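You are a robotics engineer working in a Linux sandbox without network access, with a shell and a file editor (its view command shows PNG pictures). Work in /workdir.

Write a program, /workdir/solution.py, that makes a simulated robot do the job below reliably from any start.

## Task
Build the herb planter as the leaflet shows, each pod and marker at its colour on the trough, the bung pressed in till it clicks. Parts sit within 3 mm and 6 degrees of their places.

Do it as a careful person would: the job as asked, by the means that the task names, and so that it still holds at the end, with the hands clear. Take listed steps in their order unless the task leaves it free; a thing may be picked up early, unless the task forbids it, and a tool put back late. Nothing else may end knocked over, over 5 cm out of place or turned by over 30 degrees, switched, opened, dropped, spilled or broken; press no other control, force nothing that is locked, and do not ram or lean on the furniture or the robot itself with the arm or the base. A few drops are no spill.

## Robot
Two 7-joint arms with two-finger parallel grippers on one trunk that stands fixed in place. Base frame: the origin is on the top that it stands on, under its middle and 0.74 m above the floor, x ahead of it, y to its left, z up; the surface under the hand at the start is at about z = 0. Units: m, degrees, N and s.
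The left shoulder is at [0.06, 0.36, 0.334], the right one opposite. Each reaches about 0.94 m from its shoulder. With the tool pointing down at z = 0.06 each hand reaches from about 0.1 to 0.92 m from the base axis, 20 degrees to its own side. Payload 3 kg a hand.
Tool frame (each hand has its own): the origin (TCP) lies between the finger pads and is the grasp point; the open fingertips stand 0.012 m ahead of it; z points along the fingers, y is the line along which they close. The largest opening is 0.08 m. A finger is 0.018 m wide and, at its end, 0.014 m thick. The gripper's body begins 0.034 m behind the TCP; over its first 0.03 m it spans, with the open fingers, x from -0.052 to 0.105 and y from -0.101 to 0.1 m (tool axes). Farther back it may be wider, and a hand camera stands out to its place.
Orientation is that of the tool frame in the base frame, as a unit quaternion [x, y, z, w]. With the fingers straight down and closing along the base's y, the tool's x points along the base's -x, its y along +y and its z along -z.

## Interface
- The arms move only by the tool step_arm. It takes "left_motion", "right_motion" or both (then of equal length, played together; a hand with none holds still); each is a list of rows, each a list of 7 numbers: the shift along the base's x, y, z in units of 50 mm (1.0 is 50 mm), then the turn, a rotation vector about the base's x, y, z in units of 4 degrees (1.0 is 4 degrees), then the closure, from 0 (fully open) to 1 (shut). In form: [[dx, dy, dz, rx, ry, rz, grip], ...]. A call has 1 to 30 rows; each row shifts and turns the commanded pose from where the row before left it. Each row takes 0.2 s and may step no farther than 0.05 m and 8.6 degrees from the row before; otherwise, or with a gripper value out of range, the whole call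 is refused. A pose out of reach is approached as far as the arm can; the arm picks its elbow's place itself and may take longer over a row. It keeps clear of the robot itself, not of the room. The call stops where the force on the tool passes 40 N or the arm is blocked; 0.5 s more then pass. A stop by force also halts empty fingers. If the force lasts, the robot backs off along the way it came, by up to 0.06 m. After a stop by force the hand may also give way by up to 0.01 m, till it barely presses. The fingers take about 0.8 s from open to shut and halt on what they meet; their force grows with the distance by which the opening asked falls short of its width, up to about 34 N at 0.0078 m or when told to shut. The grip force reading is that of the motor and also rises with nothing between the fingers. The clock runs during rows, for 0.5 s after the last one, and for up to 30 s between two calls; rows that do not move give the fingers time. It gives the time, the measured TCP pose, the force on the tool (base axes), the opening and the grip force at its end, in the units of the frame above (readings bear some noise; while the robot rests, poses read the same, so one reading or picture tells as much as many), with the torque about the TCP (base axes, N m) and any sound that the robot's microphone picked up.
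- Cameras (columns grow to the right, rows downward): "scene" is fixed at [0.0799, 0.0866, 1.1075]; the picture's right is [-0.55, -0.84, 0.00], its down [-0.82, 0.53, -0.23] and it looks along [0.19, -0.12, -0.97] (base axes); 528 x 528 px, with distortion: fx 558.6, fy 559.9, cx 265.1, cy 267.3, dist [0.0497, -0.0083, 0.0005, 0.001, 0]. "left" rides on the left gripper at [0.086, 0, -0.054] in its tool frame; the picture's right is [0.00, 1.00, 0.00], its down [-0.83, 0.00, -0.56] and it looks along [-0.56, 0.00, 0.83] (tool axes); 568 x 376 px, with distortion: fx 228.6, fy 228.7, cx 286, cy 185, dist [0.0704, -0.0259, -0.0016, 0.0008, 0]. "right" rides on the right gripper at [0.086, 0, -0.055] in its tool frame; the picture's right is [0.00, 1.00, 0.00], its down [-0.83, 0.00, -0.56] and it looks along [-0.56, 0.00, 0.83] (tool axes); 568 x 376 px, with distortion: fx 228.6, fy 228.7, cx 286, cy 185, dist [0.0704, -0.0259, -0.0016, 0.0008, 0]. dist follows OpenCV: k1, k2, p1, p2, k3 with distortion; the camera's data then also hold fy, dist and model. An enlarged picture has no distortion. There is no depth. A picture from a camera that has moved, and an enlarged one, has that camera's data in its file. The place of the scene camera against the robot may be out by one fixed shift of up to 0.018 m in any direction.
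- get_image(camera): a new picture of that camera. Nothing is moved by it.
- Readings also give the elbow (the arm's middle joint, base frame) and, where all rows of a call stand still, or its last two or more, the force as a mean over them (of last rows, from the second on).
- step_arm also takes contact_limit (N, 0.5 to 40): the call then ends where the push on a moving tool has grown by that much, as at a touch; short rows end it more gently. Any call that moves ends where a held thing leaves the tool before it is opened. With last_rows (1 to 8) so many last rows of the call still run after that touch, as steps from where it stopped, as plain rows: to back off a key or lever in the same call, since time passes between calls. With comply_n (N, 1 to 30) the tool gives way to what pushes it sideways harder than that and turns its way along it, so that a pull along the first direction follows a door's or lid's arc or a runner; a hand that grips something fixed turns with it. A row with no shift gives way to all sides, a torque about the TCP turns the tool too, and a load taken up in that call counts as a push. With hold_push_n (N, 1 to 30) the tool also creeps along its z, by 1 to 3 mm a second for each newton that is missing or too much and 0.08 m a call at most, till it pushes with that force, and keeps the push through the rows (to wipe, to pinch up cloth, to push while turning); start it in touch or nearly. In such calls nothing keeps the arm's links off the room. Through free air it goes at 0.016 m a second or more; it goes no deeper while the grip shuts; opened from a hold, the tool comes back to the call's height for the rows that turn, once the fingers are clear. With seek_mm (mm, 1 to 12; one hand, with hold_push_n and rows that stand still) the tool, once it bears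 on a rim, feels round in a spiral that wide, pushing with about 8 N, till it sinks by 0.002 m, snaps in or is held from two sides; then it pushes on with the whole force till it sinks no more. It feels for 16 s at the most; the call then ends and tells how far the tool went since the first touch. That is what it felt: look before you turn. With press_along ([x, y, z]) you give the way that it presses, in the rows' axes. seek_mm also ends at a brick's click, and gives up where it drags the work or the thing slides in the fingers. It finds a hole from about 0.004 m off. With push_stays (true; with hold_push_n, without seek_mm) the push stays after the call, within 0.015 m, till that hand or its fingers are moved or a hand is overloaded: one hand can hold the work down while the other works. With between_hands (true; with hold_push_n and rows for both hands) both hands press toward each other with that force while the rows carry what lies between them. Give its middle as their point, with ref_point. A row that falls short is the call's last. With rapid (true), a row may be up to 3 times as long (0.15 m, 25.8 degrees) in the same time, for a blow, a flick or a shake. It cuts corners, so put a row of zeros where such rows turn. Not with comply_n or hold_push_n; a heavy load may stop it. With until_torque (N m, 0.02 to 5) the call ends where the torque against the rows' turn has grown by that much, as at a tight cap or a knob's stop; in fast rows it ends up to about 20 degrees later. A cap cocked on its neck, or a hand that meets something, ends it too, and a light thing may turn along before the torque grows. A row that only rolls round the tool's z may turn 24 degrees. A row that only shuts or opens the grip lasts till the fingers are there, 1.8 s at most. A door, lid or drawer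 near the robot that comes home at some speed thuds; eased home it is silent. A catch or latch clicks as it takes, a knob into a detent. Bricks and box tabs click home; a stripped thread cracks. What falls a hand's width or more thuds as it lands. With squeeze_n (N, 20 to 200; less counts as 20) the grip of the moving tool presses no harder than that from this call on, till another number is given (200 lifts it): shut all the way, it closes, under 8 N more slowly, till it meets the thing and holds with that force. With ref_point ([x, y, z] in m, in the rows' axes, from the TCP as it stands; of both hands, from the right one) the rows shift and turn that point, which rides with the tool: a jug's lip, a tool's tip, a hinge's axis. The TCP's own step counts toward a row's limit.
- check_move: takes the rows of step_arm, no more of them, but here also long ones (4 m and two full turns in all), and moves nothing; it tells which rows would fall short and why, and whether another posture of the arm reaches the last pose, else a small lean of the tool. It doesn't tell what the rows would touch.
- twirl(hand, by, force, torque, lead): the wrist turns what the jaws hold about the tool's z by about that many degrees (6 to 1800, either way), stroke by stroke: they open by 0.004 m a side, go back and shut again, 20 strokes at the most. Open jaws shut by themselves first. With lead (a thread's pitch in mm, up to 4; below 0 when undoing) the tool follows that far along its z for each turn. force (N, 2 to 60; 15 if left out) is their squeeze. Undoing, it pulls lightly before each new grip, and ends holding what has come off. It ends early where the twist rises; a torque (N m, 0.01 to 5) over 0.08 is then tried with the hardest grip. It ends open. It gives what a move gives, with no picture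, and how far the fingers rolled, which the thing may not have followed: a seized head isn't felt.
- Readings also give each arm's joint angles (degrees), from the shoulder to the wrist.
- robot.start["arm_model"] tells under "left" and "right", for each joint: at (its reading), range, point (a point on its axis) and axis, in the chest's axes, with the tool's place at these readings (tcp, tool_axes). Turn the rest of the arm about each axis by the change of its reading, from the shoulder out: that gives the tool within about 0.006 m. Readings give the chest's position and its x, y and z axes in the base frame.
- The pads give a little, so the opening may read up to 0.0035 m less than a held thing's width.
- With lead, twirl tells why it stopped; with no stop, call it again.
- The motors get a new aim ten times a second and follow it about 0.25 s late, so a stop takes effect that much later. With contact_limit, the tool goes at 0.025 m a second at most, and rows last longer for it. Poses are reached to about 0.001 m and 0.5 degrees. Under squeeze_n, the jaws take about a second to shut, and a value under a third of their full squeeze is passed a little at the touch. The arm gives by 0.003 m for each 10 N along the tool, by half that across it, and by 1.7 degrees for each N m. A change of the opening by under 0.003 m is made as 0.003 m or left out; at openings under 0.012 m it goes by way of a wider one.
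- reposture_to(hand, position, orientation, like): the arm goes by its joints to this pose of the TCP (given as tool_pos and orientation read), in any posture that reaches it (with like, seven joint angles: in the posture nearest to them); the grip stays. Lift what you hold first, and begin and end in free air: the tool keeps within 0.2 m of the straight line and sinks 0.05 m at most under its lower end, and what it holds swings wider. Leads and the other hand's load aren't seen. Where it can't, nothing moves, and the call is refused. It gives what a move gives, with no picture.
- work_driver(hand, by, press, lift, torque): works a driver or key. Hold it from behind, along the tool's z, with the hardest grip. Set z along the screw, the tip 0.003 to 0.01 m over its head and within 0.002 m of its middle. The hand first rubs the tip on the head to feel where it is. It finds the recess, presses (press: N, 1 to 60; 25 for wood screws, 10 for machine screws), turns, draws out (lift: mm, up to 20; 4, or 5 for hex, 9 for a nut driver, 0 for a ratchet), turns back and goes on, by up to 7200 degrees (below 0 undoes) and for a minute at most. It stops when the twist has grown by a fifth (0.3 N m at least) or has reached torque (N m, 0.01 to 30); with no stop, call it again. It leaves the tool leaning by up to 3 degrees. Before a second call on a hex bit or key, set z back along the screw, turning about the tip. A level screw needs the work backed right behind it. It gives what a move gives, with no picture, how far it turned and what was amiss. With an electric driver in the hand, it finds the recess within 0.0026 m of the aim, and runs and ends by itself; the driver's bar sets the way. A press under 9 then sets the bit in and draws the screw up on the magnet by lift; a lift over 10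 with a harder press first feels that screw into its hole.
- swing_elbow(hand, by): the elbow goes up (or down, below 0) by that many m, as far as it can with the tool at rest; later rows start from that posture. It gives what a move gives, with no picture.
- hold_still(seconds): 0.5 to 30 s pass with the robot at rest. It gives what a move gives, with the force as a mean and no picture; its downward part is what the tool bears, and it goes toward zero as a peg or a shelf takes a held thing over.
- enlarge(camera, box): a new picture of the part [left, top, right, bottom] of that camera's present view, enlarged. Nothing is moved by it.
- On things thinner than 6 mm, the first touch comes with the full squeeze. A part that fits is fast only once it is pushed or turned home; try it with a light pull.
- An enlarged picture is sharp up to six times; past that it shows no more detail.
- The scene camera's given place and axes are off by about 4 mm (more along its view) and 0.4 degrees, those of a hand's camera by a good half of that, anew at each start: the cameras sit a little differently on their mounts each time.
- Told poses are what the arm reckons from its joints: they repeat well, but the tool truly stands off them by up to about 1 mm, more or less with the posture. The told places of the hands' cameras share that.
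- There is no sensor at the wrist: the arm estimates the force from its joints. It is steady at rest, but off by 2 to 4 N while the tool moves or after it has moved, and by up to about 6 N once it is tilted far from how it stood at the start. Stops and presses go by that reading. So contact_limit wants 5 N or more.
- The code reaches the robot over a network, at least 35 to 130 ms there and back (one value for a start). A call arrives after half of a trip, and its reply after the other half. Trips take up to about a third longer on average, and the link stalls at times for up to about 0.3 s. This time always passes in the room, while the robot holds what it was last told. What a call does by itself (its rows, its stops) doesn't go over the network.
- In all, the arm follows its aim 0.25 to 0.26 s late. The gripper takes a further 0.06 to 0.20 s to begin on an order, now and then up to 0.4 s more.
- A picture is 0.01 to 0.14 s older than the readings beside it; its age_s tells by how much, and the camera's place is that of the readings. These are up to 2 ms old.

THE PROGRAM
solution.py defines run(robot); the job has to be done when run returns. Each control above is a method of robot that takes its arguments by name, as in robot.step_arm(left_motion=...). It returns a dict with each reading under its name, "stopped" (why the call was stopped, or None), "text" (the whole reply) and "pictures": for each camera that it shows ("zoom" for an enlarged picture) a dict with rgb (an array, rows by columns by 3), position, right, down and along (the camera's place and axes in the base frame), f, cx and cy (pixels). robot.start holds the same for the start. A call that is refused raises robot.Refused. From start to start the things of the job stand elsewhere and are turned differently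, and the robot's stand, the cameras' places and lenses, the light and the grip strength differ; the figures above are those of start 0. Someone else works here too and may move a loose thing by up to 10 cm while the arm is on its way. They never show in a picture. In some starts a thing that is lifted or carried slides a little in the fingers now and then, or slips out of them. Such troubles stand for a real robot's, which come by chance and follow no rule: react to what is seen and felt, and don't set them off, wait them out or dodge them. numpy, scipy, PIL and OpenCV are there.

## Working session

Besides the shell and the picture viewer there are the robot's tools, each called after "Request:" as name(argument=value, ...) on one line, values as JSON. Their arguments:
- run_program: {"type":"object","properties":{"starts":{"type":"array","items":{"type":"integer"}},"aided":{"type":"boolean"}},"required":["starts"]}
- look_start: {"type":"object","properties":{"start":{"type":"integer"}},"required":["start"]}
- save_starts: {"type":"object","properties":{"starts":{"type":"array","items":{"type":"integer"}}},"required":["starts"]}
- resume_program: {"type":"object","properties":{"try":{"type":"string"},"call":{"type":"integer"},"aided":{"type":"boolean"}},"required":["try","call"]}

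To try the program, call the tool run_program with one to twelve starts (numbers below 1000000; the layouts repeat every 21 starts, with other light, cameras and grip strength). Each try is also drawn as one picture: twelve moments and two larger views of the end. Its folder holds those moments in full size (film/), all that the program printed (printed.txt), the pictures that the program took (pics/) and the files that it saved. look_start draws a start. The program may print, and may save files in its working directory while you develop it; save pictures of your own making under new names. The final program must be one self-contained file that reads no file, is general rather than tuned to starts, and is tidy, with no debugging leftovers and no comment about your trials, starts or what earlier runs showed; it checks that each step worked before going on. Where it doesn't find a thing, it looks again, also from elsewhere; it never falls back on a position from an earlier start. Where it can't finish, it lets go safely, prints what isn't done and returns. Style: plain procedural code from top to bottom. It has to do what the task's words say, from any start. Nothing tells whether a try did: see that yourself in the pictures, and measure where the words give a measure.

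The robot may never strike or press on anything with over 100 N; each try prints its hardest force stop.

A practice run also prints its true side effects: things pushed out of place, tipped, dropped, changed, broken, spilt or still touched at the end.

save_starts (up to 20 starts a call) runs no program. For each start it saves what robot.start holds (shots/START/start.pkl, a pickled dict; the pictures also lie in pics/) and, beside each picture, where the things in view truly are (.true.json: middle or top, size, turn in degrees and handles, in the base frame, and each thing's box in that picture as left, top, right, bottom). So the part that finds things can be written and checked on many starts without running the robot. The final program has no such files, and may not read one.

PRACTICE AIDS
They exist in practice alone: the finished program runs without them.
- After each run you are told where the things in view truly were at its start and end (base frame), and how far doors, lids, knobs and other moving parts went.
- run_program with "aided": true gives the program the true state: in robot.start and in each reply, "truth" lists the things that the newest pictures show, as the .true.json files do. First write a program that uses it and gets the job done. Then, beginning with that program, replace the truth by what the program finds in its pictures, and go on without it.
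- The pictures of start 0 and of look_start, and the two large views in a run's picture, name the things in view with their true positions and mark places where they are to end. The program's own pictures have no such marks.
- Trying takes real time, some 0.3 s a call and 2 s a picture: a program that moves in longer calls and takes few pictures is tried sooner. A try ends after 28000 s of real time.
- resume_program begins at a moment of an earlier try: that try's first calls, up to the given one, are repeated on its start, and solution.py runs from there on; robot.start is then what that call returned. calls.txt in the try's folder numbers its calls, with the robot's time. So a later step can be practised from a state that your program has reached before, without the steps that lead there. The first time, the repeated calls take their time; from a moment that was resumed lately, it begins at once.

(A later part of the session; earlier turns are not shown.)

Request:
run_program(starts=[183,184,185,186,187,188,189,190,191,192])

```text
start 183: the program ran to its end; ended at 253 s after 135 calls; force stops 0; side effects: none; picture: runs/074_start183/film.png
truly, at the start (base frame, m): herb planter trough middle [0.329, -0.171, 0.041], turned -92.0 degrees; pot plate middle [0.215, -0.166, 0.018], turned -92.0 degrees; pot basket middle [0.218, -0.421, 0.038], turned 64.0 degrees; basil pod middle [0.32, 0.055, 0.042], turned -92.0 degrees; basil marker middle [0.287, 0.121, 0.034], turned -92.0 degrees; pot basket middle [0.344, -0.436, 0.038], turned -58.0 degrees; seedling dome middle [0.437, -0.475, 0.037], turned 111.0 degrees; thyme pod middle [0.458, 0.097, 0.042], turned 124.0 degrees; thyme marker middle [0.342, 0.119, 0.034], turned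 -92.0 degrees; pot basket middle [0.461, -0.394, 0.038], turned -88.0 degrees; seedling dome middle [0.459, -0.575, 0.032], turned 164.0 degrees; chives pod middle [0.204, 0.055, 0.042], turned -6.0 degrees; chives marker middle [0.232, 0.123, 0.034], turned -92.0 degrees; gauge tube middle [0.25, 0.188, 0.052], turned -92.0 degrees; level float middle [0.315, 0.185, 0.06], turned -92.0 degrees; lamp post middle [0.412, 0.116, 0.095], turned -92.0 degrees
truly, at the end (base frame, m): herb planter trough middle [0.329, -0.171, 0.041], turned -92.0 degrees; pot plate middle [0.215, -0.166, 0.018], turned -92.0 degrees; pot basket middle [0.218, -0.421, 0.038], turned 64.0 degrees; seedling dome middle [0.231, -0.533, 0.037], turned 91.0 degrees; basil pod middle [0.32, 0.055, 0.042], turned -92.0 degrees; basil marker middle [0.287, 0.121, 0.034], turned -92.0 degrees; pot basket middle [0.344, -0.436, 0.038], turned -58.0 degrees; seedling dome middle [0.437, -0.475, 0.037], turned 111.0 degrees; thyme pod middle [0.458, 0.097, 0.042], turned 124.0 degrees; thyme marker middle [0.342, 0.119, 0.034], turned -92.0 degrees; pot basket middle [0.461, -0.394, 0.038], turned -88.0 degrees; seedling dome middle [0.459, -0.575, 0.032], turned 164.0 degrees; chives pod middle [0.204, 0.055, 0.042], turned -6.0 degrees; chives marker middle [0.232, 0.123, 0.034], turned -92.0 degrees; gauge tube middle [0.25, 0.188, 0.052], turned -92.0 degrees; level float middle [0.315, 0.185, 0.06], turned -92.0 degrees
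The trough or its labels could not be made out.
Not done: plate, basket, basket, basket, green pod, purple pod, yellow pod, dome, dome, dome, green marker, purple marker, yellow marker, bung, tube, float, post, post, bar.

start 184: the program ran to its end; ended at 1844 s after 891 calls; force stops 0; side effects: none; picture: runs/074_start184/film.png
truly, at the start (base frame, m): herb planter trough middle [0.349, -0.144, 0.041], turned -94.0 degrees; pot plate middle [0.235, -0.137, 0.018], turned -94.0 degrees; pot basket middle [0.258, -0.358, 0.038], turned -78.0 degrees; basil pod middle [0.346, 0.081, 0.042], turned -94.0 degrees; basil marker middle [0.315, 0.149, 0.034], turned -94.0 degrees; pot basket middle [0.333, -0.379, 0.038], turned -94.0 degrees; seedling dome middle [0.327, -0.474, 0.037], turned -94.0 degrees; thyme pod middle [0.464, 0.084, 0.042], turned 93.0 degrees; thyme marker middle [0.37, 0.145, 0.034], turned -94.0 degrees; pot basket middle [0.455, -0.405, 0.038], turned 170.0 degrees; seedling dome middle [0.441, -0.557, 0.033], turned -14.0 degrees; chives pod middle [0.219, 0.097, 0.042], turned 29.0 degrees; chives marker middle [0.26, 0.152, 0.034], turned -94.0 degrees; gauge tube middle [0.279, 0.216, 0.052], turned -94.0 degrees; level float middle [0.344, 0.212, 0.06], turned -94.0 degrees; lamp post middle [0.44, 0.14, 0.095], turned -94.0 degrees
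truly, at the end (base frame, m): herb planter trough middle [0.349, -0.144, 0.041], turned -94.0 degrees; pot plate middle [0.357, -0.145, 0.074], turned -94.0 degrees; pot basket middle [0.353, -0.211, 0.063], turned -19.0 degrees; seedling dome middle [0.353, -0.211, 0.108], turned 80.0 degrees; basil pod middle [0.36, -0.08, 0.071], turned -98.0 degrees; basil marker middle [0.314, -0.076, 0.079], turned -94.0 degrees; pot basket middle [0.357, -0.145, 0.063], turned -83.0 degrees; seedling dome middle [0.357, -0.145, 0.108], turned -20.0 degrees; thyme pod middle [0.356, -0.145, 0.071], turned 36.0 degrees; thyme marker middle [0.31, -0.142, 0.079], turned -94.0 degrees; pot basket middle [0.361, -0.079, 0.063], turned -168.0 degrees; seedling dome middle [0.36, -0.079, 0.108], turned 43.0 degrees; chives pod middle [0.353, -0.21, 0.071], turned 32.0 degrees; chives marker middle [0.305, -0.207, 0.079], turned -94.0 degrees; gauge tube middle [0.279, 0.216, 0.052], turned -94.0 degrees; level float middle [0.344, 0.212, 0.06], turned -94.0 degrees
Setback: the dome is not where it was.
Setback: the purple marker has slipped out of the fingers.
Setback: the bung is not where it was.
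Setback: the bung is not where it was.
Setback: the bung is not where it was.
Setback: the bung is not where it was.
Setback: the bung is not where it was.
Setback: the bung is not where it was.
Setback: the bung is not where it was.
Setback: the bung is not where it was.
Setback: the bung is not where it was.
Setback: the bung is not where it was.
Setback: the bung is not where it was.
Setback: the bung is not where it was.
Setback: the bung is not where it was.
Setback: the bung is not where it was.
Setback: the bung is not where it was.
Setback: the bung is not where it was.
Not done: bung, tube, float, post, post, bar.

start 185: the program ran to its end; ended at 1028 s after 560 calls; force stops 0; side effects: none; picture: runs/074_start185/film.png
truly, at the start (base frame, m): herb planter trough middle [0.358, -0.149, 0.041], turned -91.0 degrees; pot plate middle [0.244, -0.146, 0.018], turned -91.0 degrees; pot basket middle [0.259, -0.381, 0.038], turned -91.0 degrees; seedling dome middle [0.255, -0.51, 0.037], turned 43.0 degrees; basil pod middle [0.389, 0.048, 0.042], turned -10.0 degrees; basil marker middle [0.311, 0.143, 0.034], turned -91.0 degrees; pot basket middle [0.351, -0.383, 0.038], turned -91.0 degrees; seedling dome middle [0.349, -0.478, 0.037], turned -91.0 degrees; thyme pod middle [0.453, 0.068, 0.042], turned 147.0 degrees; thyme marker middle [0.366, 0.141, 0.034], turned -91.0 degrees; pot basket middle [0.443, -0.386, 0.038], turned -91.0 degrees; seedling dome middle [0.512, -0.472, 0.035], turned -25.0 degrees; chives pod middle [0.27, 0.078, 0.042], turned -91.0 degrees; chives marker middle [0.256, 0.144, 0.034], turned -91.0 degrees; gauge tube middle [0.273, 0.208, 0.052], turned -91.0 degrees; level float middle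 [0.338, 0.207, 0.06], turned -91.0 degrees
truly, at the end (base frame, m): herb planter trough middle [0.358, -0.148, 0.041], turned -92.0 degrees; pot plate middle [0.367, -0.148, 0.074], turned -92.0 degrees; pot basket middle [0.365, -0.213, 0.063], turned -32.0 degrees; seedling dome middle [0.365, -0.213, 0.108], turned 113.0 degrees; basil pod middle [0.37, -0.081, 0.071], turned -9.0 degrees; basil marker middle [0.321, -0.081, 0.079], turned -92.0 degrees; pot basket middle [0.367, -0.148, 0.063], turned -39.0 degrees; seedling dome middle [0.368, -0.148, 0.108], turned -34.0 degrees; thyme pod middle [0.368, -0.148, 0.071], turned 167.0 degrees; thyme marker middle [0.32, -0.147, 0.079], turned -92.0 degrees; pot basket middle [0.369, -0.082, 0.063], turned -29.0 degrees; seedling dome middle [0.369, -0.081, 0.108], turned 4.0 degrees; chives pod middle [0.366, -0.213, 0.071], turned -133.0 degrees; chives marker middle [0.318, -0.213, 0.079], turned -91.0 degrees; gauge tube middle [0.325, -0.268, 0.06], turned 44.0 degrees; level float middle [0.325, -0.268, 0.068], turned -52.0 degrees
The planter is built.

start 186: the program ran to its end; ended at 1159 s after 614 calls; force stops 0; side effects: none; picture: runs/074_start186/film.png
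truly, at the start (base frame, m): herb planter trough middle [0.288, -0.087, 0.041], turned -88.0 degrees; pot plate middle [0.174, -0.09, 0.018], turned -88.0 degrees; pot basket middle [0.196, -0.314, 0.038], turned -35.0 degrees; seedling dome middle [0.169, -0.438, 0.037], turned 62.0 degrees; basil pod middle [0.264, 0.137, 0.042], turned -88.0 degrees; basil marker middle [0.227, 0.201, 0.034], turned -88.0 degrees; pot basket middle [0.294, -0.322, 0.038], turned -88.0 degrees; seedling dome middle [0.313, -0.445, 0.037], turned -91.0 degrees; thyme pod middle [0.421, 0.184, 0.042], turned -63.0 degrees; thyme marker middle [0.282, 0.203, 0.034], turned -88.0 degrees; pot basket middle [0.386, -0.319, 0.038], turned -88.0 degrees; seedling dome middle [0.401, -0.462, 0.037], turned -7.0 degrees; chives pod middle [0.189, 0.135, 0.042], turned -88.0 degrees; chives marker middle [0.172, 0.2, 0.034], turned -88.0 degrees; gauge tube middle [0.185, 0.265, 0.052], turned -88.0 degrees; level float middle [0.25, 0.267, 0.06], turned -88.0 degrees
truly, at the end (base frame, m): herb planter trough middle [0.289, -0.087, 0.041], turned -88.0 degrees; pot plate middle [0.297, -0.087, 0.074], turned -88.0 degrees; pot basket middle [0.299, -0.153, 0.063], turned 2.0 degrees; seedling dome middle [0.3, -0.152, 0.108], turned 82.0 degrees; basil pod middle [0.295, -0.021, 0.071], turned -113.0 degrees; basil marker middle [0.248, -0.023, 0.079], turned -88.0 degrees; pot basket middle [0.297, -0.087, 0.063], turned -84.0 degrees; seedling dome middle [0.296, -0.087, 0.108], turned -30.0 degrees; thyme pod middle [0.297, -0.086, 0.071], turned -112.0 degrees; thyme marker middle [0.25, -0.089, 0.079], turned -88.0 degrees; pot basket middle [0.294, -0.021, 0.063], turned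 -21.0 degrees; seedling dome middle [0.295, -0.021, 0.108], turned 57.0 degrees; chives pod middle [0.299, -0.153, 0.071], turned -87.0 degrees; chives marker middle [0.252, -0.154, 0.079], turned 92.0 degrees; gauge tube middle [0.263, -0.209, 0.06], turned -45.0 degrees; level float middle [0.262, -0.209, 0.068], turned 122.0 degrees
The planter is built.

start 187: the program ran to its end; ended at 976 s after 543 calls; force stops 0; side effects: none; picture: runs/074_start187/film.png
truly, at the start (base frame, m): herb planter trough middle [0.357, -0.135, 0.041], turned -88.0 degrees; pot plate middle [0.217, -0.12, 0.018], turned -67.0 degrees; pot basket middle [0.225, -0.384, 0.038], turned -89.0 degrees; seedling dome middle [0.233, -0.501, 0.037], turned 160.0 degrees; basil pod middle [0.331, 0.089, 0.042], turned -88.0 degrees; basil marker middle [0.294, 0.153, 0.034], turned -88.0 degrees; pot basket middle [0.364, -0.37, 0.038], turned -88.0 degrees; seedling dome middle [0.353, -0.538, 0.034], turned -14.0 degrees; thyme pod middle [0.441, 0.081, 0.042], turned 154.0 degrees; thyme marker middle [0.349, 0.155, 0.034], turned -88.0 degrees; pot basket middle [0.436, -0.343, 0.038], turned 3.0 degrees; seedling dome middle [0.459, -0.462, 0.037], turned -88.0 degrees; chives pod middle [0.217, 0.027, 0.042], turned -2.0 degrees; chives marker middle [0.239, 0.151, 0.034], turned -88.0 degrees; gauge tube middle [0.252, 0.216, 0.052], turned -88.0 degrees; level float middle [0.317, 0.219, 0.06], turned -88.0 degrees
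truly, at the end (base frame, m): herb planter trough middle [0.356, -0.135, 0.041], turned -88.0 degrees; pot plate middle [0.365, -0.135, 0.074], turned -88.0 degrees; pot basket middle [0.367, -0.201, 0.063], turned -2.0 degrees; seedling dome middle [0.367, -0.201, 0.108], turned -123.0 degrees; basil pod middle [0.362, -0.068, 0.071], turned -99.0 degrees; basil marker middle [0.315, -0.071, 0.079], turned -89.0 degrees; pot basket middle [0.364, -0.135, 0.063], turned -43.0 degrees; seedling dome middle [0.364, -0.135, 0.108], turned -31.0 degrees; thyme pod middle [0.364, -0.135, 0.071], turned 117.0 degrees; thyme marker middle [0.317, -0.137, 0.079], turned -88.0 degrees; pot basket middle [0.363, -0.069, 0.063], turned 67.0 degrees; seedling dome middle [0.362, -0.069, 0.108], turned -68.0 degrees; chives pod middle [0.366, -0.201, 0.071], turned -18.0 degrees; chives marker middle [0.319, -0.202, 0.079], turned -88.0 degrees; gauge tube middle [0.33, -0.257, 0.06], turned 38.0 degrees; level float middle [0.33, -0.257, 0.068], turned -108.0 degrees
The planter is built.

start 188: the program ran to its end; ended at 975 s after 551 calls; force stops 0; side effects: none; picture: runs/074_start188/film.png
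truly, at the start (base frame, m): herb planter trough middle [0.36, -0.114, 0.041], turned -91.0 degrees; pot plate middle [0.203, -0.105, 0.017], turned -46.0 degrees; pot basket middle [0.228, -0.336, 0.038], turned 164.0 degrees; seedling dome middle [0.254, -0.516, 0.034], turned -22.0 degrees; basil pod middle [0.344, 0.111, 0.042], turned -91.0 degrees; basil marker middle [0.31, 0.176, 0.034], turned -91.0 degrees; pot basket middle [0.37, -0.333, 0.038], turned 37.0 degrees; seedling dome middle [0.36, -0.424, 0.037], turned 91.0 degrees; thyme pod middle [0.457, 0.092, 0.042], turned 156.0 degrees; thyme marker middle [0.365, 0.176, 0.034], turned -91.0 degrees; pot basket middle [0.474, -0.364, 0.038], turned -87.0 degrees; seedling dome middle [0.458, -0.481, 0.037], turned 25.0 degrees; chives pod middle [0.245, 0.051, 0.042], turned -158.0 degrees; chives marker middle [0.255, 0.177, 0.034], turned -91.0 degrees; gauge tube middle [0.27, 0.242, 0.052], turned -91.0 degrees; level float middle [0.335, 0.241, 0.06], turned -91.0 degrees
truly, at the end (base frame, m): herb planter trough middle [0.36, -0.114, 0.041], turned -90.0 degrees; pot plate middle [0.369, -0.115, 0.074], turned -90.0 degrees; pot basket middle [0.368, -0.181, 0.063], turned -153.0 degrees; seedling dome middle [0.368, -0.181, 0.108], turned 67.0 degrees; basil pod middle [0.368, -0.048, 0.071], turned -88.0 degrees; basil marker middle [0.322, -0.048, 0.079], turned -90.0 degrees; pot basket middle [0.369, -0.115, 0.063], turned 93.0 degrees; seedling dome middle [0.368, -0.115, 0.108], turned 107.0 degrees; thyme pod middle [0.368, -0.114, 0.071], turned 121.0 degrees; thyme marker middle [0.321, -0.114, 0.079], turned -90.0 degrees; pot basket middle [0.369, -0.048, 0.063], turned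 -100.0 degrees; seedling dome middle [0.369, -0.048, 0.108], turned 67.0 degrees; chives pod middle [0.369, -0.181, 0.071], turned 167.0 degrees; chives marker middle [0.321, -0.18, 0.079], turned -90.0 degrees; gauge tube middle [0.329, -0.235, 0.06], turned 98.0 degrees; level float middle [0.33, -0.235, 0.068], turned 149.0 degrees
The planter is built.

start 189: the program ran to its end; ended at 942 s after 531 calls; force stops 0; side effects: none; picture: runs/074_start189/film.png
truly, at the start (base frame, m): herb planter trough middle [0.348, -0.083, 0.041], turned -87.0 degrees; pot plate middle [0.204, -0.101, 0.018], turned 79.0 degrees; pot basket middle [0.291, -0.34, 0.038], turned -77.0 degrees; seedling dome middle [0.258, -0.475, 0.037], turned 178.0 degrees; basil pod middle [0.319, 0.141, 0.042], turned -87.0 degrees; basil marker middle [0.28, 0.204, 0.034], turned -87.0 degrees; pot basket middle [0.221, -0.335, 0.038], turned 93.0 degrees; seedling dome middle [0.358, -0.452, 0.037], turned -9.0 degrees; thyme pod middle [0.46, 0.18, 0.042], turned -155.0 degrees; thyme marker middle [0.335, 0.207, 0.034], turned -87.0 degrees; pot basket middle [0.37, -0.299, 0.038], turned 141.0 degrees; seedling dome middle [0.489, -0.418, 0.037], turned -102.0 degrees; chives pod middle [0.254, 0.062, 0.042], turned -102.0 degrees; chives marker middle [0.225, 0.201, 0.034], turned -87.0 degrees; gauge tube middle [0.237, 0.267, 0.052], turned -87.0 degrees; level float middle [0.302, 0.27, 0.06], turned -87.0 degrees
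truly, at the end (base frame, m): herb planter trough middle [0.347, -0.083, 0.041], turned -87.0 degrees; pot plate middle [0.355, -0.083, 0.074], turned 93.0 degrees; pot basket middle [0.355, -0.083, 0.063], turned -85.0 degrees; seedling dome middle [0.358, -0.148, 0.108], turned 107.0 degrees; basil pod middle [0.352, -0.017, 0.071], turned -82.0 degrees; basil marker middle [0.305, -0.019, 0.079], turned -87.0 degrees; pot basket middle [0.358, -0.149, 0.063], turned 151.0 degrees; seedling dome middle [0.355, -0.082, 0.108], turned 36.0 degrees; thyme pod middle [0.354, -0.082, 0.071], turned 153.0 degrees; thyme marker middle [0.309, -0.085, 0.079], turned -87.0 degrees; pot basket middle [0.353, -0.017, 0.063], turned 166.0 degrees; seedling dome middle [0.352, -0.016, 0.108], turned 37.0 degrees; chives pod middle [0.357, -0.15, 0.071], turned -97.0 degrees; chives marker middle [0.311, -0.151, 0.079], turned -87.0 degrees; gauge tube middle [0.323, -0.205, 0.06], turned -21.0 degrees; level float middle [0.323, -0.205, 0.068], turned -93.0 degrees
The planter is built.

start 190: the program ran to its end; ended at 992 s after 551 calls; force stops 0; side effects: none; picture: runs/074_start190/film.png
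truly, at the start (base frame, m): herb planter trough middle [0.364, -0.108, 0.041], turned -88.0 degrees; pot plate middle [0.25, -0.112, 0.018], turned -88.0 degrees; pot basket middle [0.278, -0.346, 0.038], turned -88.0 degrees; seedling dome middle [0.242, -0.441, 0.037], turned 42.0 degrees; basil pod middle [0.368, 0.099, 0.042], turned -30.0 degrees; basil marker middle [0.301, 0.18, 0.034], turned -88.0 degrees; pot basket middle [0.458, -0.417, 0.038], turned -15.0 degrees; seedling dome middle [0.378, -0.509, 0.034], turned 9.0 degrees; thyme pod middle [0.473, 0.15, 0.042], turned -86.0 degrees; thyme marker middle [0.356, 0.182, 0.034], turned -88.0 degrees; pot basket middle [0.45, -0.322, 0.038], turned -15.0 degrees; seedling dome middle [0.47, -0.507, 0.034], turned 17.0 degrees; chives pod middle [0.228, 0.051, 0.042], turned 66.0 degrees; chives marker middle [0.246, 0.178, 0.034], turned -88.0 degrees; gauge tube middle [0.259, 0.244, 0.052], turned -88.0 degrees; level float middle [0.324, 0.246, 0.06], turned -88.0 degrees
truly, at the end (base frame, m): herb planter trough middle [0.363, -0.108, 0.041], turned -88.0 degrees; pot plate middle [0.371, -0.108, 0.074], turned -88.0 degrees; pot basket middle [0.373, -0.174, 0.063], turned -61.0 degrees; seedling dome middle [0.373, -0.173, 0.108], turned 97.0 degrees; basil pod middle [0.367, -0.041, 0.071], turned -44.0 degrees; basil marker middle [0.321, -0.043, 0.079], turned -88.0 degrees; pot basket middle [0.368, -0.042, 0.063], turned 19.0 degrees; seedling dome middle [0.371, -0.107, 0.108], turned 70.0 degrees; thyme pod middle [0.37, -0.107, 0.071], turned -116.0 degrees; thyme marker middle [0.323, -0.109, 0.079], turned -88.0 degrees; pot basket middle [0.371, -0.108, 0.063], turned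 -6.0 degrees; seedling dome middle [0.368, -0.042, 0.108], turned 137.0 degrees; chives pod middle [0.373, -0.173, 0.071], turned 112.0 degrees; chives marker middle [0.326, -0.175, 0.079], turned -88.0 degrees; gauge tube middle [0.337, -0.23, 0.06], turned 103.0 degrees; level float middle [0.337, -0.23, 0.068], turned -58.0 degrees
The planter is built.

start 191: the program ran to its end; ended at 1083 s after 579 calls; force stops 0; side effects: none; picture: runs/074_start191/film.png
truly, at the start (base frame, m): herb planter trough middle [0.362, -0.133, 0.041], turned -91.0 degrees; pot plate middle [0.258, -0.111, 0.018], turned -96.0 degrees; pot basket middle [0.264, -0.366, 0.038], turned -91.0 degrees; seedling dome middle [0.265, -0.494, 0.037], turned 121.0 degrees; basil pod middle [0.35, 0.092, 0.042], turned -91.0 degrees; basil marker middle [0.316, 0.158, 0.034], turned -91.0 degrees; pot basket middle [0.356, -0.368, 0.038], turned -91.0 degrees; seedling dome middle [0.354, -0.463, 0.037], turned -91.0 degrees; thyme pod middle [0.456, 0.076, 0.042], turned -26.0 degrees; thyme marker middle [0.371, 0.157, 0.034], turned -91.0 degrees; pot basket middle [0.485, -0.365, 0.038], turned 149.0 degrees; seedling dome middle [0.447, -0.54, 0.033], turned 36.0 degrees; chives pod middle [0.222, 0.087, 0.042], turned 69.0 degrees; chives marker middle [0.261, 0.16, 0.034], turned -91.0 degrees; gauge tube middle [0.278, 0.224, 0.052], turned -91.0 degrees; level float middle [0.343, 0.223, 0.06], turned -91.0 degrees
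truly, at the end (base frame, m): herb planter trough middle [0.363, -0.133, 0.041], turned -91.0 degrees; pot plate middle [0.371, -0.133, 0.074], turned -91.0 degrees; pot basket middle [0.37, -0.2, 0.063], turned -39.0 degrees; seedling dome middle [0.369, -0.199, 0.108], turned 171.0 degrees; basil pod middle [0.372, -0.067, 0.071], turned -84.0 degrees; basil marker middle [0.326, -0.066, 0.079], turned -91.0 degrees; pot basket middle [0.37, -0.133, 0.063], turned -34.0 degrees; seedling dome middle [0.371, -0.133, 0.108], turned -57.0 degrees; thyme pod middle [0.369, -0.133, 0.071], turned -66.0 degrees; thyme marker middle [0.324, -0.132, 0.079], turned -91.0 degrees; pot basket middle [0.372, -0.068, 0.063], turned -168.0 degrees; seedling dome middle [0.372, -0.067, 0.108], turned 156.0 degrees; chives pod middle [0.369, -0.199, 0.071], turned -5.0 degrees; chives marker middle [0.322, -0.198, 0.079], turned -91.0 degrees; gauge tube middle [0.33, -0.253, 0.06], turned 98.0 degrees; level float middle [0.331, -0.253, 0.068], turned 148.0 degrees
Setback: the left hand was held up on its way down.
Setback: the dome is not where it was.
The planter is built.

start 192: the program ran to its end; ended at 1112 s after 567 calls; force stops 0; side effects: none; picture: runs/074_start192/film.png
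truly, at the start (base frame, m): herb planter trough middle [0.362, 0.001, 0.041], turned -89.0 degrees; pot plate middle [0.248, -0.002, 0.018], turned -89.0 degrees; pot basket middle [0.248, -0.241, 0.038], turned 85.0 degrees; seedling dome middle [0.24, -0.349, 0.037], turned -83.0 degrees; basil pod middle [0.338, 0.225, 0.042], turned -89.0 degrees; basil marker middle [0.302, 0.289, 0.034], turned -89.0 degrees; pot basket middle [0.351, -0.211, 0.038], turned -97.0 degrees; seedling dome middle [0.368, -0.329, 0.037], turned -89.0 degrees; thyme pod middle [0.482, 0.238, 0.042], turned -60.0 degrees; thyme marker middle [0.357, 0.291, 0.034], turned -89.0 degrees; pot basket middle [0.438, -0.255, 0.038], turned 8.0 degrees; seedling dome middle [0.521, -0.367, 0.034], turned -23.0 degrees; chives pod middle [0.213, 0.228, 0.042], turned -39.0 degrees; chives marker middle [0.247, 0.288, 0.034], turned -89.0 degrees; gauge tube middle [0.26, 0.353, 0.052], turned -89.0 degrees; level float middle [0.325, 0.355, 0.06], turned -89.0 degrees
truly, at the end (base frame, m): herb planter trough middle [0.362, 0.0, 0.041], turned -89.0 degrees; pot plate middle [0.37, 0.0, 0.074], turned -89.0 degrees; pot basket middle [0.372, -0.066, 0.063], turned 112.0 degrees; seedling dome middle [0.371, -0.067, 0.108], turned -8.0 degrees; basil pod middle [0.368, 0.066, 0.071], turned -108.0 degrees; basil marker middle [0.322, 0.065, 0.079], turned -89.0 degrees; pot basket middle [0.371, 0.0, 0.063], turned -108.0 degrees; seedling dome middle [0.37, 0.001, 0.108], turned -88.0 degrees; thyme pod middle [0.37, 0.001, 0.071], turned -30.0 degrees; thyme marker middle [0.323, -0.001, 0.079], turned -89.0 degrees; pot basket middle [0.369, 0.066, 0.063], turned 19.0 degrees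; seedling dome middle [0.369, 0.067, 0.108], turned 63.0 degrees; chives pod middle [0.371, -0.066, 0.071], turned -91.0 degrees; chives marker middle [0.325, -0.067, 0.079], turned -89.0 degrees; gauge tube middle [0.335, -0.122, 0.06], turned -23.0 degrees; level float middle [0.335, -0.122, 0.068], turned 122.0 degrees
The planter is built.
```

```bash
cd /workdir; ls; ls runs | tail -15; ls runs/074_start183 runs/074_start183/pics | head -80; cat runs/074_start183/printed.txt
```

```text
dev
pics
runs
shots
solution.py
src
start0
072_start319
072_start320
072_start321
073_start320
073_start321
074_start183
074_start184
074_start185
074_start186
074_start187
074_start188
074_start189
074_start190
074_start191
074_start192
runs/074_start183:
calls.txt
film
film.png
pics
printed.txt
solution.py

runs/074_start183/pics:
000_left.json
000_left.png
000_right.json
000_right.png
000_scene.json
000_scene.png
005_zoom.json
005_zoom.png
006_zoom.json
006_zoom.png
010_zoom.json
010_zoom.png
011_zoom.json
011_zoom.png
015_zoom.json
015_zoom.png
016_zoom.json
016_zoom.png
021_zoom.json
021_zoom.png
022_zoom.json
022_zoom.png
028_zoom.json
028_zoom.png
029_zoom.json
029_zoom.png
033_zoom.json
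033_zoom.png
034_zoom.json
034_zoom.png
037_zoom.json
037_zoom.png
038_zoom.json
038_zoom.png
042_zoom.json
042_zoom.png
043_zoom.json
043_zoom.png
047_zoom.json
047_zoom.png
048_zoom.json
048_zoom.png
055_zoom.json
055_zoom.png
056_zoom.json
056_zoom.png
064_zoom.json
064_zoom.png
065_zoom.json
065_zoom.png
074_zoom.json
074_zoom.png
075_zoom.json
075_zoom.png
081_zoom.json
081_zoom.png
082_zoom.json
082_zoom.png
086_zoom.json
086_zoom.png
087_zoom.json
087_zoom.png
091_zoom.json
091_zoom.png
092_zoom.json
092_zoom.png
095_zoom.json
095_zoom.png
096_zoom.json
096_zoom.png
101_zoom.json
The trough or its labels could not be made out.
Not done: plate, basket, basket, basket, green pod, purple pod, yellow pod, dome, dome, dome, green marker, purple marker, yellow marker, bung, tube, float, post, post, bar.
```

```bash
cd /workdir; wc -l src/*; cat src/65_find.py
```

```text
     7 src/00_head.py
   154 src/10_math.py
   134 src/20_parts.py
   113 src/25_scene.py
    81 src/30_kin.py
   155 src/32_clear.py
   184 src/40_move.py
    88 src/50_cam.py
    72 src/55_colour.py
   229 src/60_fit.py
   274 src/65_find.py
   295 src/70_plan.py
   123 src/75_survey.py
   364 src/80_handle.py
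   132 src/90_run.py
  2405 total
# ---------------------------------------------------------------- finding things

SURE, LIKELY = 0.4, 0.27
CELL = 3.0
AREA = np.array([[40.0, -720], [680, 500]])


def telling_colours(kind):
    """The colour that gives a part away, then its others that show well."""
    faint = ('mark',) if kind == 'bar' else ('mark', 'clear', 'glass', 'white')
    return list(dict.fromkeys(colour for colour, _ in PIECES[kind] if colour not in faint))


def colour_volume(views, colours, height):
    """For each cell of the space over the table, the share of the views that show one of these colours there."""
    size = tuple(int(n) for n in (AREA[1] - AREA[0]) / CELL)
    levels = np.arange(0, height + 2 * CELL, 2 * CELL)
    sums = np.zeros((len(levels), size[1], size[0], 2), np.float32)
    for view in views:
        like = np.max([colour_map(view, colour) for colour in colours], 0)
        layers = np.dstack([like, np.ones_like(like)]).astype(np.float32)
        lens = np.array([[view['f'], 0, view['centre'][0]], [0, view['f'], view['centre'][1]], [0, 0, 1]])
        mapping = lens @ inverse(camera_of(view))[:3]
        x, y = np.meshgrid(np.arange(size[0], dtype=np.float32), np.arange(size[1], dtype=np.float32))
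        for level, z in enumerate(levels):
            plane = mapping @ np.array([[CELL, 0, AREA[0, 0]], [0, CELL, AREA[0, 1]], [0, 0, z], [0, 0, 1]])
            ahead = np.float32(plane[2, 0]) * x + np.float32(plane[2, 1]) * y + np.float32(plane[2, 2]) > 60
            warped = cv2.warpPerspective(layers, plane, size, flags=cv2.INTER_LINEAR | cv2.WARP_INVERSE_MAP)
            sums[level] += warped * ahead[..., None]
    return sums[..., 0] / (sums[..., 1] + 0.3)


def volume_at(volume, points):
    cells = np.rint((points - [*AREA[0], 0]) / [CELL, CELL, 2 * CELL]).astype(int)
    x, y, z = (np.clip(cells[..., k], 0, volume.shape[2 - k] - 1) for k in range(3))
    return volume[z, y, x]


@lru_cache(None)
def probes_of(kind):
    """Points inside the telling piece of a part, inside the whole of it, and just outside it."""
    colours = telling_colours(kind)
    low, high = corners_of(kind)[[0, -1]]
    cloud = np.random.default_rng(2).uniform(low - 8, high + 8, (30000, 3))
    depth = [distance([solid for colour, solid in PIECES[kind] if colour in some], cloud)
             for some in (colours[:1], colours)]
    openings = [(shape, at, size + [0, 0, 20]) for colour, (shape, at, size) in PIECES[kind] if colour == 'mark']
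    if kind == 'plate':
        depth = [np.maximum(d, -distance(openings, cloud)) for d in depth]
    inner = [cloud[d < 0.3 * d.min()][:30] for d in depth]
    return inner[0], inner[1], cloud[(depth[1] > 4) & (depth[1] < 7)][:50]


def seeds_in(volume, height):
    """Places on the table over which a volume is strongest at a height, where no known thing accounts for that."""
    level = volume[min(int(round(height / (2 * CELL))), len(volume) - 1)]
    cells = np.argwhere(level > 0.2)
    if not len(cells):
        return np.zeros((0, 3))
    seeds = np.pad(cells[:, ::-1] * CELL + AREA[0], ((0, 0), (0, 1)))
    shares = level[tuple(cells.T)] * (distance(BODY + things_around(), seeds + height * UP, 5) > 0)
    return seeds[shares > max(0.2, 0.4 * shares.max())]


def varied(kind, found, anchor, count):
    """The best of some guesses, none twice and with a share for each tilt. One that cuts into a thing counts less."""
    clouds = carry(np.array([pose for _, _, pose in found]), surface_of(kind, 11.0))
    free = distance(things_around() + leaflet_solids(), clouds, 5).min(1) > -5
    chosen = []
    for k in np.argsort(np.where(free, -1, -0.5) * [score for score, _, _ in found]):
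        score, tilt, pose = found[k]
        alike = [np.linalg.norm(carry(at, anchor) - carry(pose, anchor)) for _, other, at in chosen if other == tilt]
        if score > 0.08 and min(alike, default=np.inf) > 25 and (len(chosen) < count or len(alike) < count / 2):
            chosen.append(found[k])
    return chosen


def guesses(views, kind, floors, count):
    """Resting poses of a kind of part that the colours in the views speak for, best first."""
    colours = telling_colours(kind)
    height = max(floors) + min(span_of(kind), 170 if is_round(kind) else 72)
    telling = colour_volume(views, colours[:1], height)
    whole = telling if len(colours) == 1 else colour_volume(views, colours, height)
    key, inner, outer = probes_of(kind)
    anchor = key[np.argmin(np.linalg.norm(key - key.mean(0), axis=1))]
    found = []
    for floor in floors:
        for tilt in RESTS[family(kind)]:
            upright = is_round(kind) and tilt in (0, 180)
            yaws = [0] if upright else np.arange(0, 360, min(20, 800 / span_of(kind)))
            rest = resting(kind, tilt, 0, [0, 0, floor])
            seeds = seeds_in(telling, carry(rest, anchor)[2])
            seeds = seeds[::1 + len(seeds) // (6000 if upright else 1200)]
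            for yaw in yaws if len(seeds) else []:
                pose = frame(axes=rot(2, yaw)) @ rest
                pose[:2, 3] -= carry(pose, anchor)[:2]
                around = carry(pose, outer)
                around = around[around[:, 2] > floor - 5]
                shares = [volume_at(volume, seeds[:, None] + points).mean(1) for volume, points in
                          ((telling, carry(pose, key)), (whole, carry(pose, inner)), (whole, around))]
                scores = (shares[0] + shares[1]) / 2 - 0.7 * shares[2]
                for _ in range(count):
                    best = scores.argmax()
                    found.append((scores[best], tilt, shifted(pose, seeds[best])))
                    scores[np.linalg.norm(seeds - seeds[best], axis=1) < 25] = -1
    return varied(kind, found, anchor, count) if found else []


def levelled(kind, pose):
    """The same pose of a part; a round one is spun so that its x axis lies level."""
    if not is_round(kind):
        return pose
    across = np.cross(UP, pose[:3, 2]) + [1e-4, 0, 0]
    across = unit(across - (across @ pose[:3, 2]) * pose[:3, 2])
    return frame(pose[:3, 3], np.array([across, np.cross(pose[:3, 2], across), pose[:3, 2]]).T)


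def spun_like(kind, pose, like):
    """The same pose of a part; a round one is spun so that it differs least from another pose."""
    return frame(pose[:3, 3], tip_onto(like[:3, 2], pose[:3, 2]) @ like[:3, :3]) if is_round(kind) else pose


def colour_share(views, part, pose):
    """How much of what some views should show of a part in this pose has its colours."""
    points, hiders, shares = carry(pose, np.vstack(probes_of(part['kind'])[:2])), solids_around(part), []
    for view in views:
        colours, shown = samples_at(view, points[None])
        shown[0] &= ~hidden(hiders + hand_solids(view['tool'], view['opening']), camera_of(view)[:3, 3], points)
        shares.extend(np.max([likeness(view, colour, colours) for colour in telling_colours(part['kind'])], 0)[shown])
    return np.mean(shares) if shares else 0


def rated(views, part, guess, spreads=([6, 6, 2, 5, 5, 8], [2, 2, 2, 5, 5, 4])):
    """Fits a part from a guess. Gives a score for the match, which falls if the pose is impossible, and the pose."""
    score, pose, seen = fit(views, part['kind'], guess, spreads, solids_around(part), slack=0.5)
    gap = support_gap(part, pose)
    return score * seen / (seen + 25) / (1 + max(0, gap - 2) / 12 + max(0, -gap - 2) / 5), pose


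def grounded(views, part, score, pose):
    """Prefers a pose in which a part rests on its floor, and square if it nearly is, as far as the pictures allow.
    One that lies is not let sink in, since the fingers must get under its middle."""
    tilt = 180 * round(tilt_of(pose) / 180)
    lying = abs(tilt_of(pose) - tilt) > 9
    if lying:
        rest, spread = shifted(pose, -UP * np.clip(support_gap(part, pose), -6, 6)), [3, 3, 0.3, 2, 2, 2]
    else:
        middle = middle_of(part['kind'])
        axes = tip_onto(pose[:3, 2], UP * np.cos(np.radians(tilt))) @ pose[:3, :3]
        rest = frame(carry(pose, middle) - axes @ middle, axes)
        lowest = carry(rest, corners_of(part['kind']))[:, 2].min()
        floor = min([0, MAT_TOP, lowest + 3], key=lambda height: abs(height - lowest))
        rest, spread = shifted(rest, UP * (floor - lowest) * (floor in (0, MAT_TOP))), [1.5, 1.5, 1.2, 0.2, 0.2, 2]
    rest_score, rest = rated(views, part, rest, [spread])
    if rest_score > 0.88 * score:
        score, pose = max(score, rest_score), rest
    return score, shifted(pose, UP * lying * np.clip(-support_gap(part, pose), 0, 1.5))


def best_of(entries):
    return max(entries, key=lambda entry: entry[0])


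def best_rest(views, part, pose, floors):
    """Tries all the ways in which a part can rest about where a pose has it; gives the best score and pose."""
    kind = part['kind']
    lowest = carry(pose, surface_of(kind))[:, 2].min()
    spot = [*carry(pose, middle_of(kind))[:2], max([height for height in floors if height < lowest + 5] or [0])]
    rests = [resting(kind, tilt, yaw, spot) for tilt in RESTS[family(kind)] + [22]
             for yaw in ([0] if is_round(kind) and tilt % 180 == 0 else range(0, 360, 45))]
    best = best_of([rated(views, part, rest) for rest in rests + [pose]])
    return best_of([best, rated(views, part, best[1])])


def credible(views, part, score, pose):
    """Whether a find matches well, or fairly well and has the right colours."""
    return score > SURE + 0.05 or (score > LIKELY and colour_share(views, part, pose) > 0.4)


def ruled_out(kind, pose):
    return any(kind == other and np.linalg.norm(carry(pose, middle_of(kind)) - middle) < 15
               for other, middle in now['ruled out'])


def locate(views, parts, floors):
    """Looks in some views for lost parts of one kind, and notes the poses of those that it finds."""
    kind, parts = parts[0]['kind'], list(parts)
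    count = 2 + 4 * len(parts) + len(now['ruled out'])
    tried = [rated(views, parts[0], guess) for _, _, guess in guesses(views, kind, floors, count)]
    homes = [now['mat'] @ frame(place) for place in HOLDER_PLACES.get(family(kind), [])]
    for home in homes + [seat_pose(part['bound for']) for part in parts if part['bound for']]:
        score, pose = rated(views, parts[0], home, [[1, 1, 0.5, 0.3, 0.3, 0.5]])
        tried.append((1.3 * score * (support_gap(parts[0], pose) > -2.5), pose))
    tried = [(score, pose) for score, pose in tried if not ruled_out(kind, pose)]
    for _ in range(len(parts) + 2):
        if not tried or not parts:
            break
        score, pose = best_of(tried)
        middle = carry(pose, middle_of(kind))
        if score < SURE or (kind == 'bung' and score < 0.7):
            score, pose = best_of([(score, pose), best_rest(views, parts[0], pose, floors)])
        score, pose = grounded(views, parts[0], score, pose)
        body = placed(pose, solids_of(kind))
        tried = [(rating, at) for rating, at in tried if distance(body, carry(at, surface_of(kind)), 5).min() > -3
                 and np.linalg.norm(carry(at, middle_of(kind)) - middle) > 12]
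        if credible(views, parts[0], score, pose) and not ruled_out(kind, pose):
            parts.pop(0)['pose'] = levelled(kind, pose)


def trough_in(views):
    """The best score and pose for the trough, from its colour and then its edges."""
    top = colour_volume(views, ['trough'], TOP)[int(TOP / (2 * CELL))]
    cells = CELL * np.stack(np.broadcast_arrays(*np.meshgrid(np.arange(-60, 61), np.arange(-60, 61)), 0), -1)
    matches, fits, spreads = [], [], [[14, 9, 1, 0.2, 0.2, 3], [4, 4, 1, 0.2, 0.2, 1]]
    for yaw in range(0, 180, 3):
        inside = (np.abs(cells @ rot(2, yaw)) <= corners_of('trough')[-1]).all(-1)
        _, match, _, cell = cv2.minMaxLoc(cv2.filter2D(top, -1, np.float32(inside), borderType=cv2.BORDER_CONSTANT))
        matches.append((match, frame([*(AREA[0] + CELL * np.array(cell)), 0], rot(2, yaw))))
    for half_turn in (0, 180):
        for slide in (0, -25, 25, -50, 50):
            pose = best_of(matches)[1] @ frame([slide, 0, 0], rot(2, half_turn))
            riders = [solid for part in now['parts'] if part['seat']
                      for solid in placed(pose @ inverse(now['trough']) @ part['pose'], solids_of(part['kind']))]
            score, pose, seen = fit(views, 'trough', pose, spreads, riders, slack=1.5)
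            fits.append((score * min(1, seen / 80), pose))
    return best_of(fits)


def find_trough(views):
    """The trough's pose, allowing for a light that is warmer or cooler than assumed; None if it is not in the views."""
    score, pose = best_of([trough_in([dict(view, tinge=warmth * WARMER) for view in views])
                           for warmth in (-1, 0, 1, 2)])
    return pose if score > SURE else None


def samples_at(view, points):
    """A view's colours at a grid of points, and which of the points it shows."""
    pixels = project(view, points)
    return cv2.remap(view['smooth'], np.float32(pixels), None, cv2.INTER_LINEAR), in_picture(view, pixels)


def find_leaflet(views):
    """A solid round the leaflet, which leans back behind the mat: in its plane the views agree on its print."""
    sheet = np.stack(np.broadcast_arrays(np.arange(-140.0, 140, 2), 0, np.arange(70.0, 200, 2)[:, None]), -1)
    best = (-np.inf, None)
    for back in range(160, 230, 3):
        for yaw in np.arange(-7.5, 8, 1.5):
            pose = now['mat'] @ frame([0, back, 0], rot(2, yaw) @ rot(0, -30))
            prints = []
            for view in views:
                colours, shown = samples_at(view, carry(pose, sheet))
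                if shown.mean() > 0.15:
                    light = np.log(colours.mean(2) + 8)
                    detail = cv2.GaussianBlur(light, (0, 0), 1.2) - cv2.GaussianBlur(light, (0, 0), 5)
                    prints.append(np.clip(detail, -0.1, 0.1) * cv2.erode(np.uint8(shown), np.ones((13, 13))))
            best = best_of([best, ((np.sum(prints, 0) ** 2).sum() - np.sum(np.square(prints)), pose)])
    return placed(best[1], [box([-245, -3, 0], [320, 60, 325])])[0]


def read_labels(views):
    """The colours of the three labels on the trough's front, from its left; None if they are not all seen."""
    patch = np.stack(np.broadcast_arrays(np.arange(-21.0, 22, 3), -53.5, np.array([[25.0], [28.0]])), -1)
    votes, solids = np.zeros((3, len(HERBS))), solids_around()
    for view in views:
        eye = camera_of(view)[:3, 3]
        if angle(eye - now['trough'][:3, 3], -now['trough'][:3, 1]) > 70:
            continue
        for k in range(3):
            points = carry(now['trough'], patch + [(k - 1) * PITCH, 0, 0])
            colours, shown = samples_at(view, points)
            shown &= ~hidden(solids, eye, points.reshape(-1, 3)).reshape(shown.shape)
            votes[k] += [(likeness(view, herb, 2 * colours) * shown).sum() for herb in HERBS]
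    order = votes.argmax(1)
    return [HERBS[k] for k in order] if len(set(order)) == 3 and votes.max(1).min() > 4 else None
```

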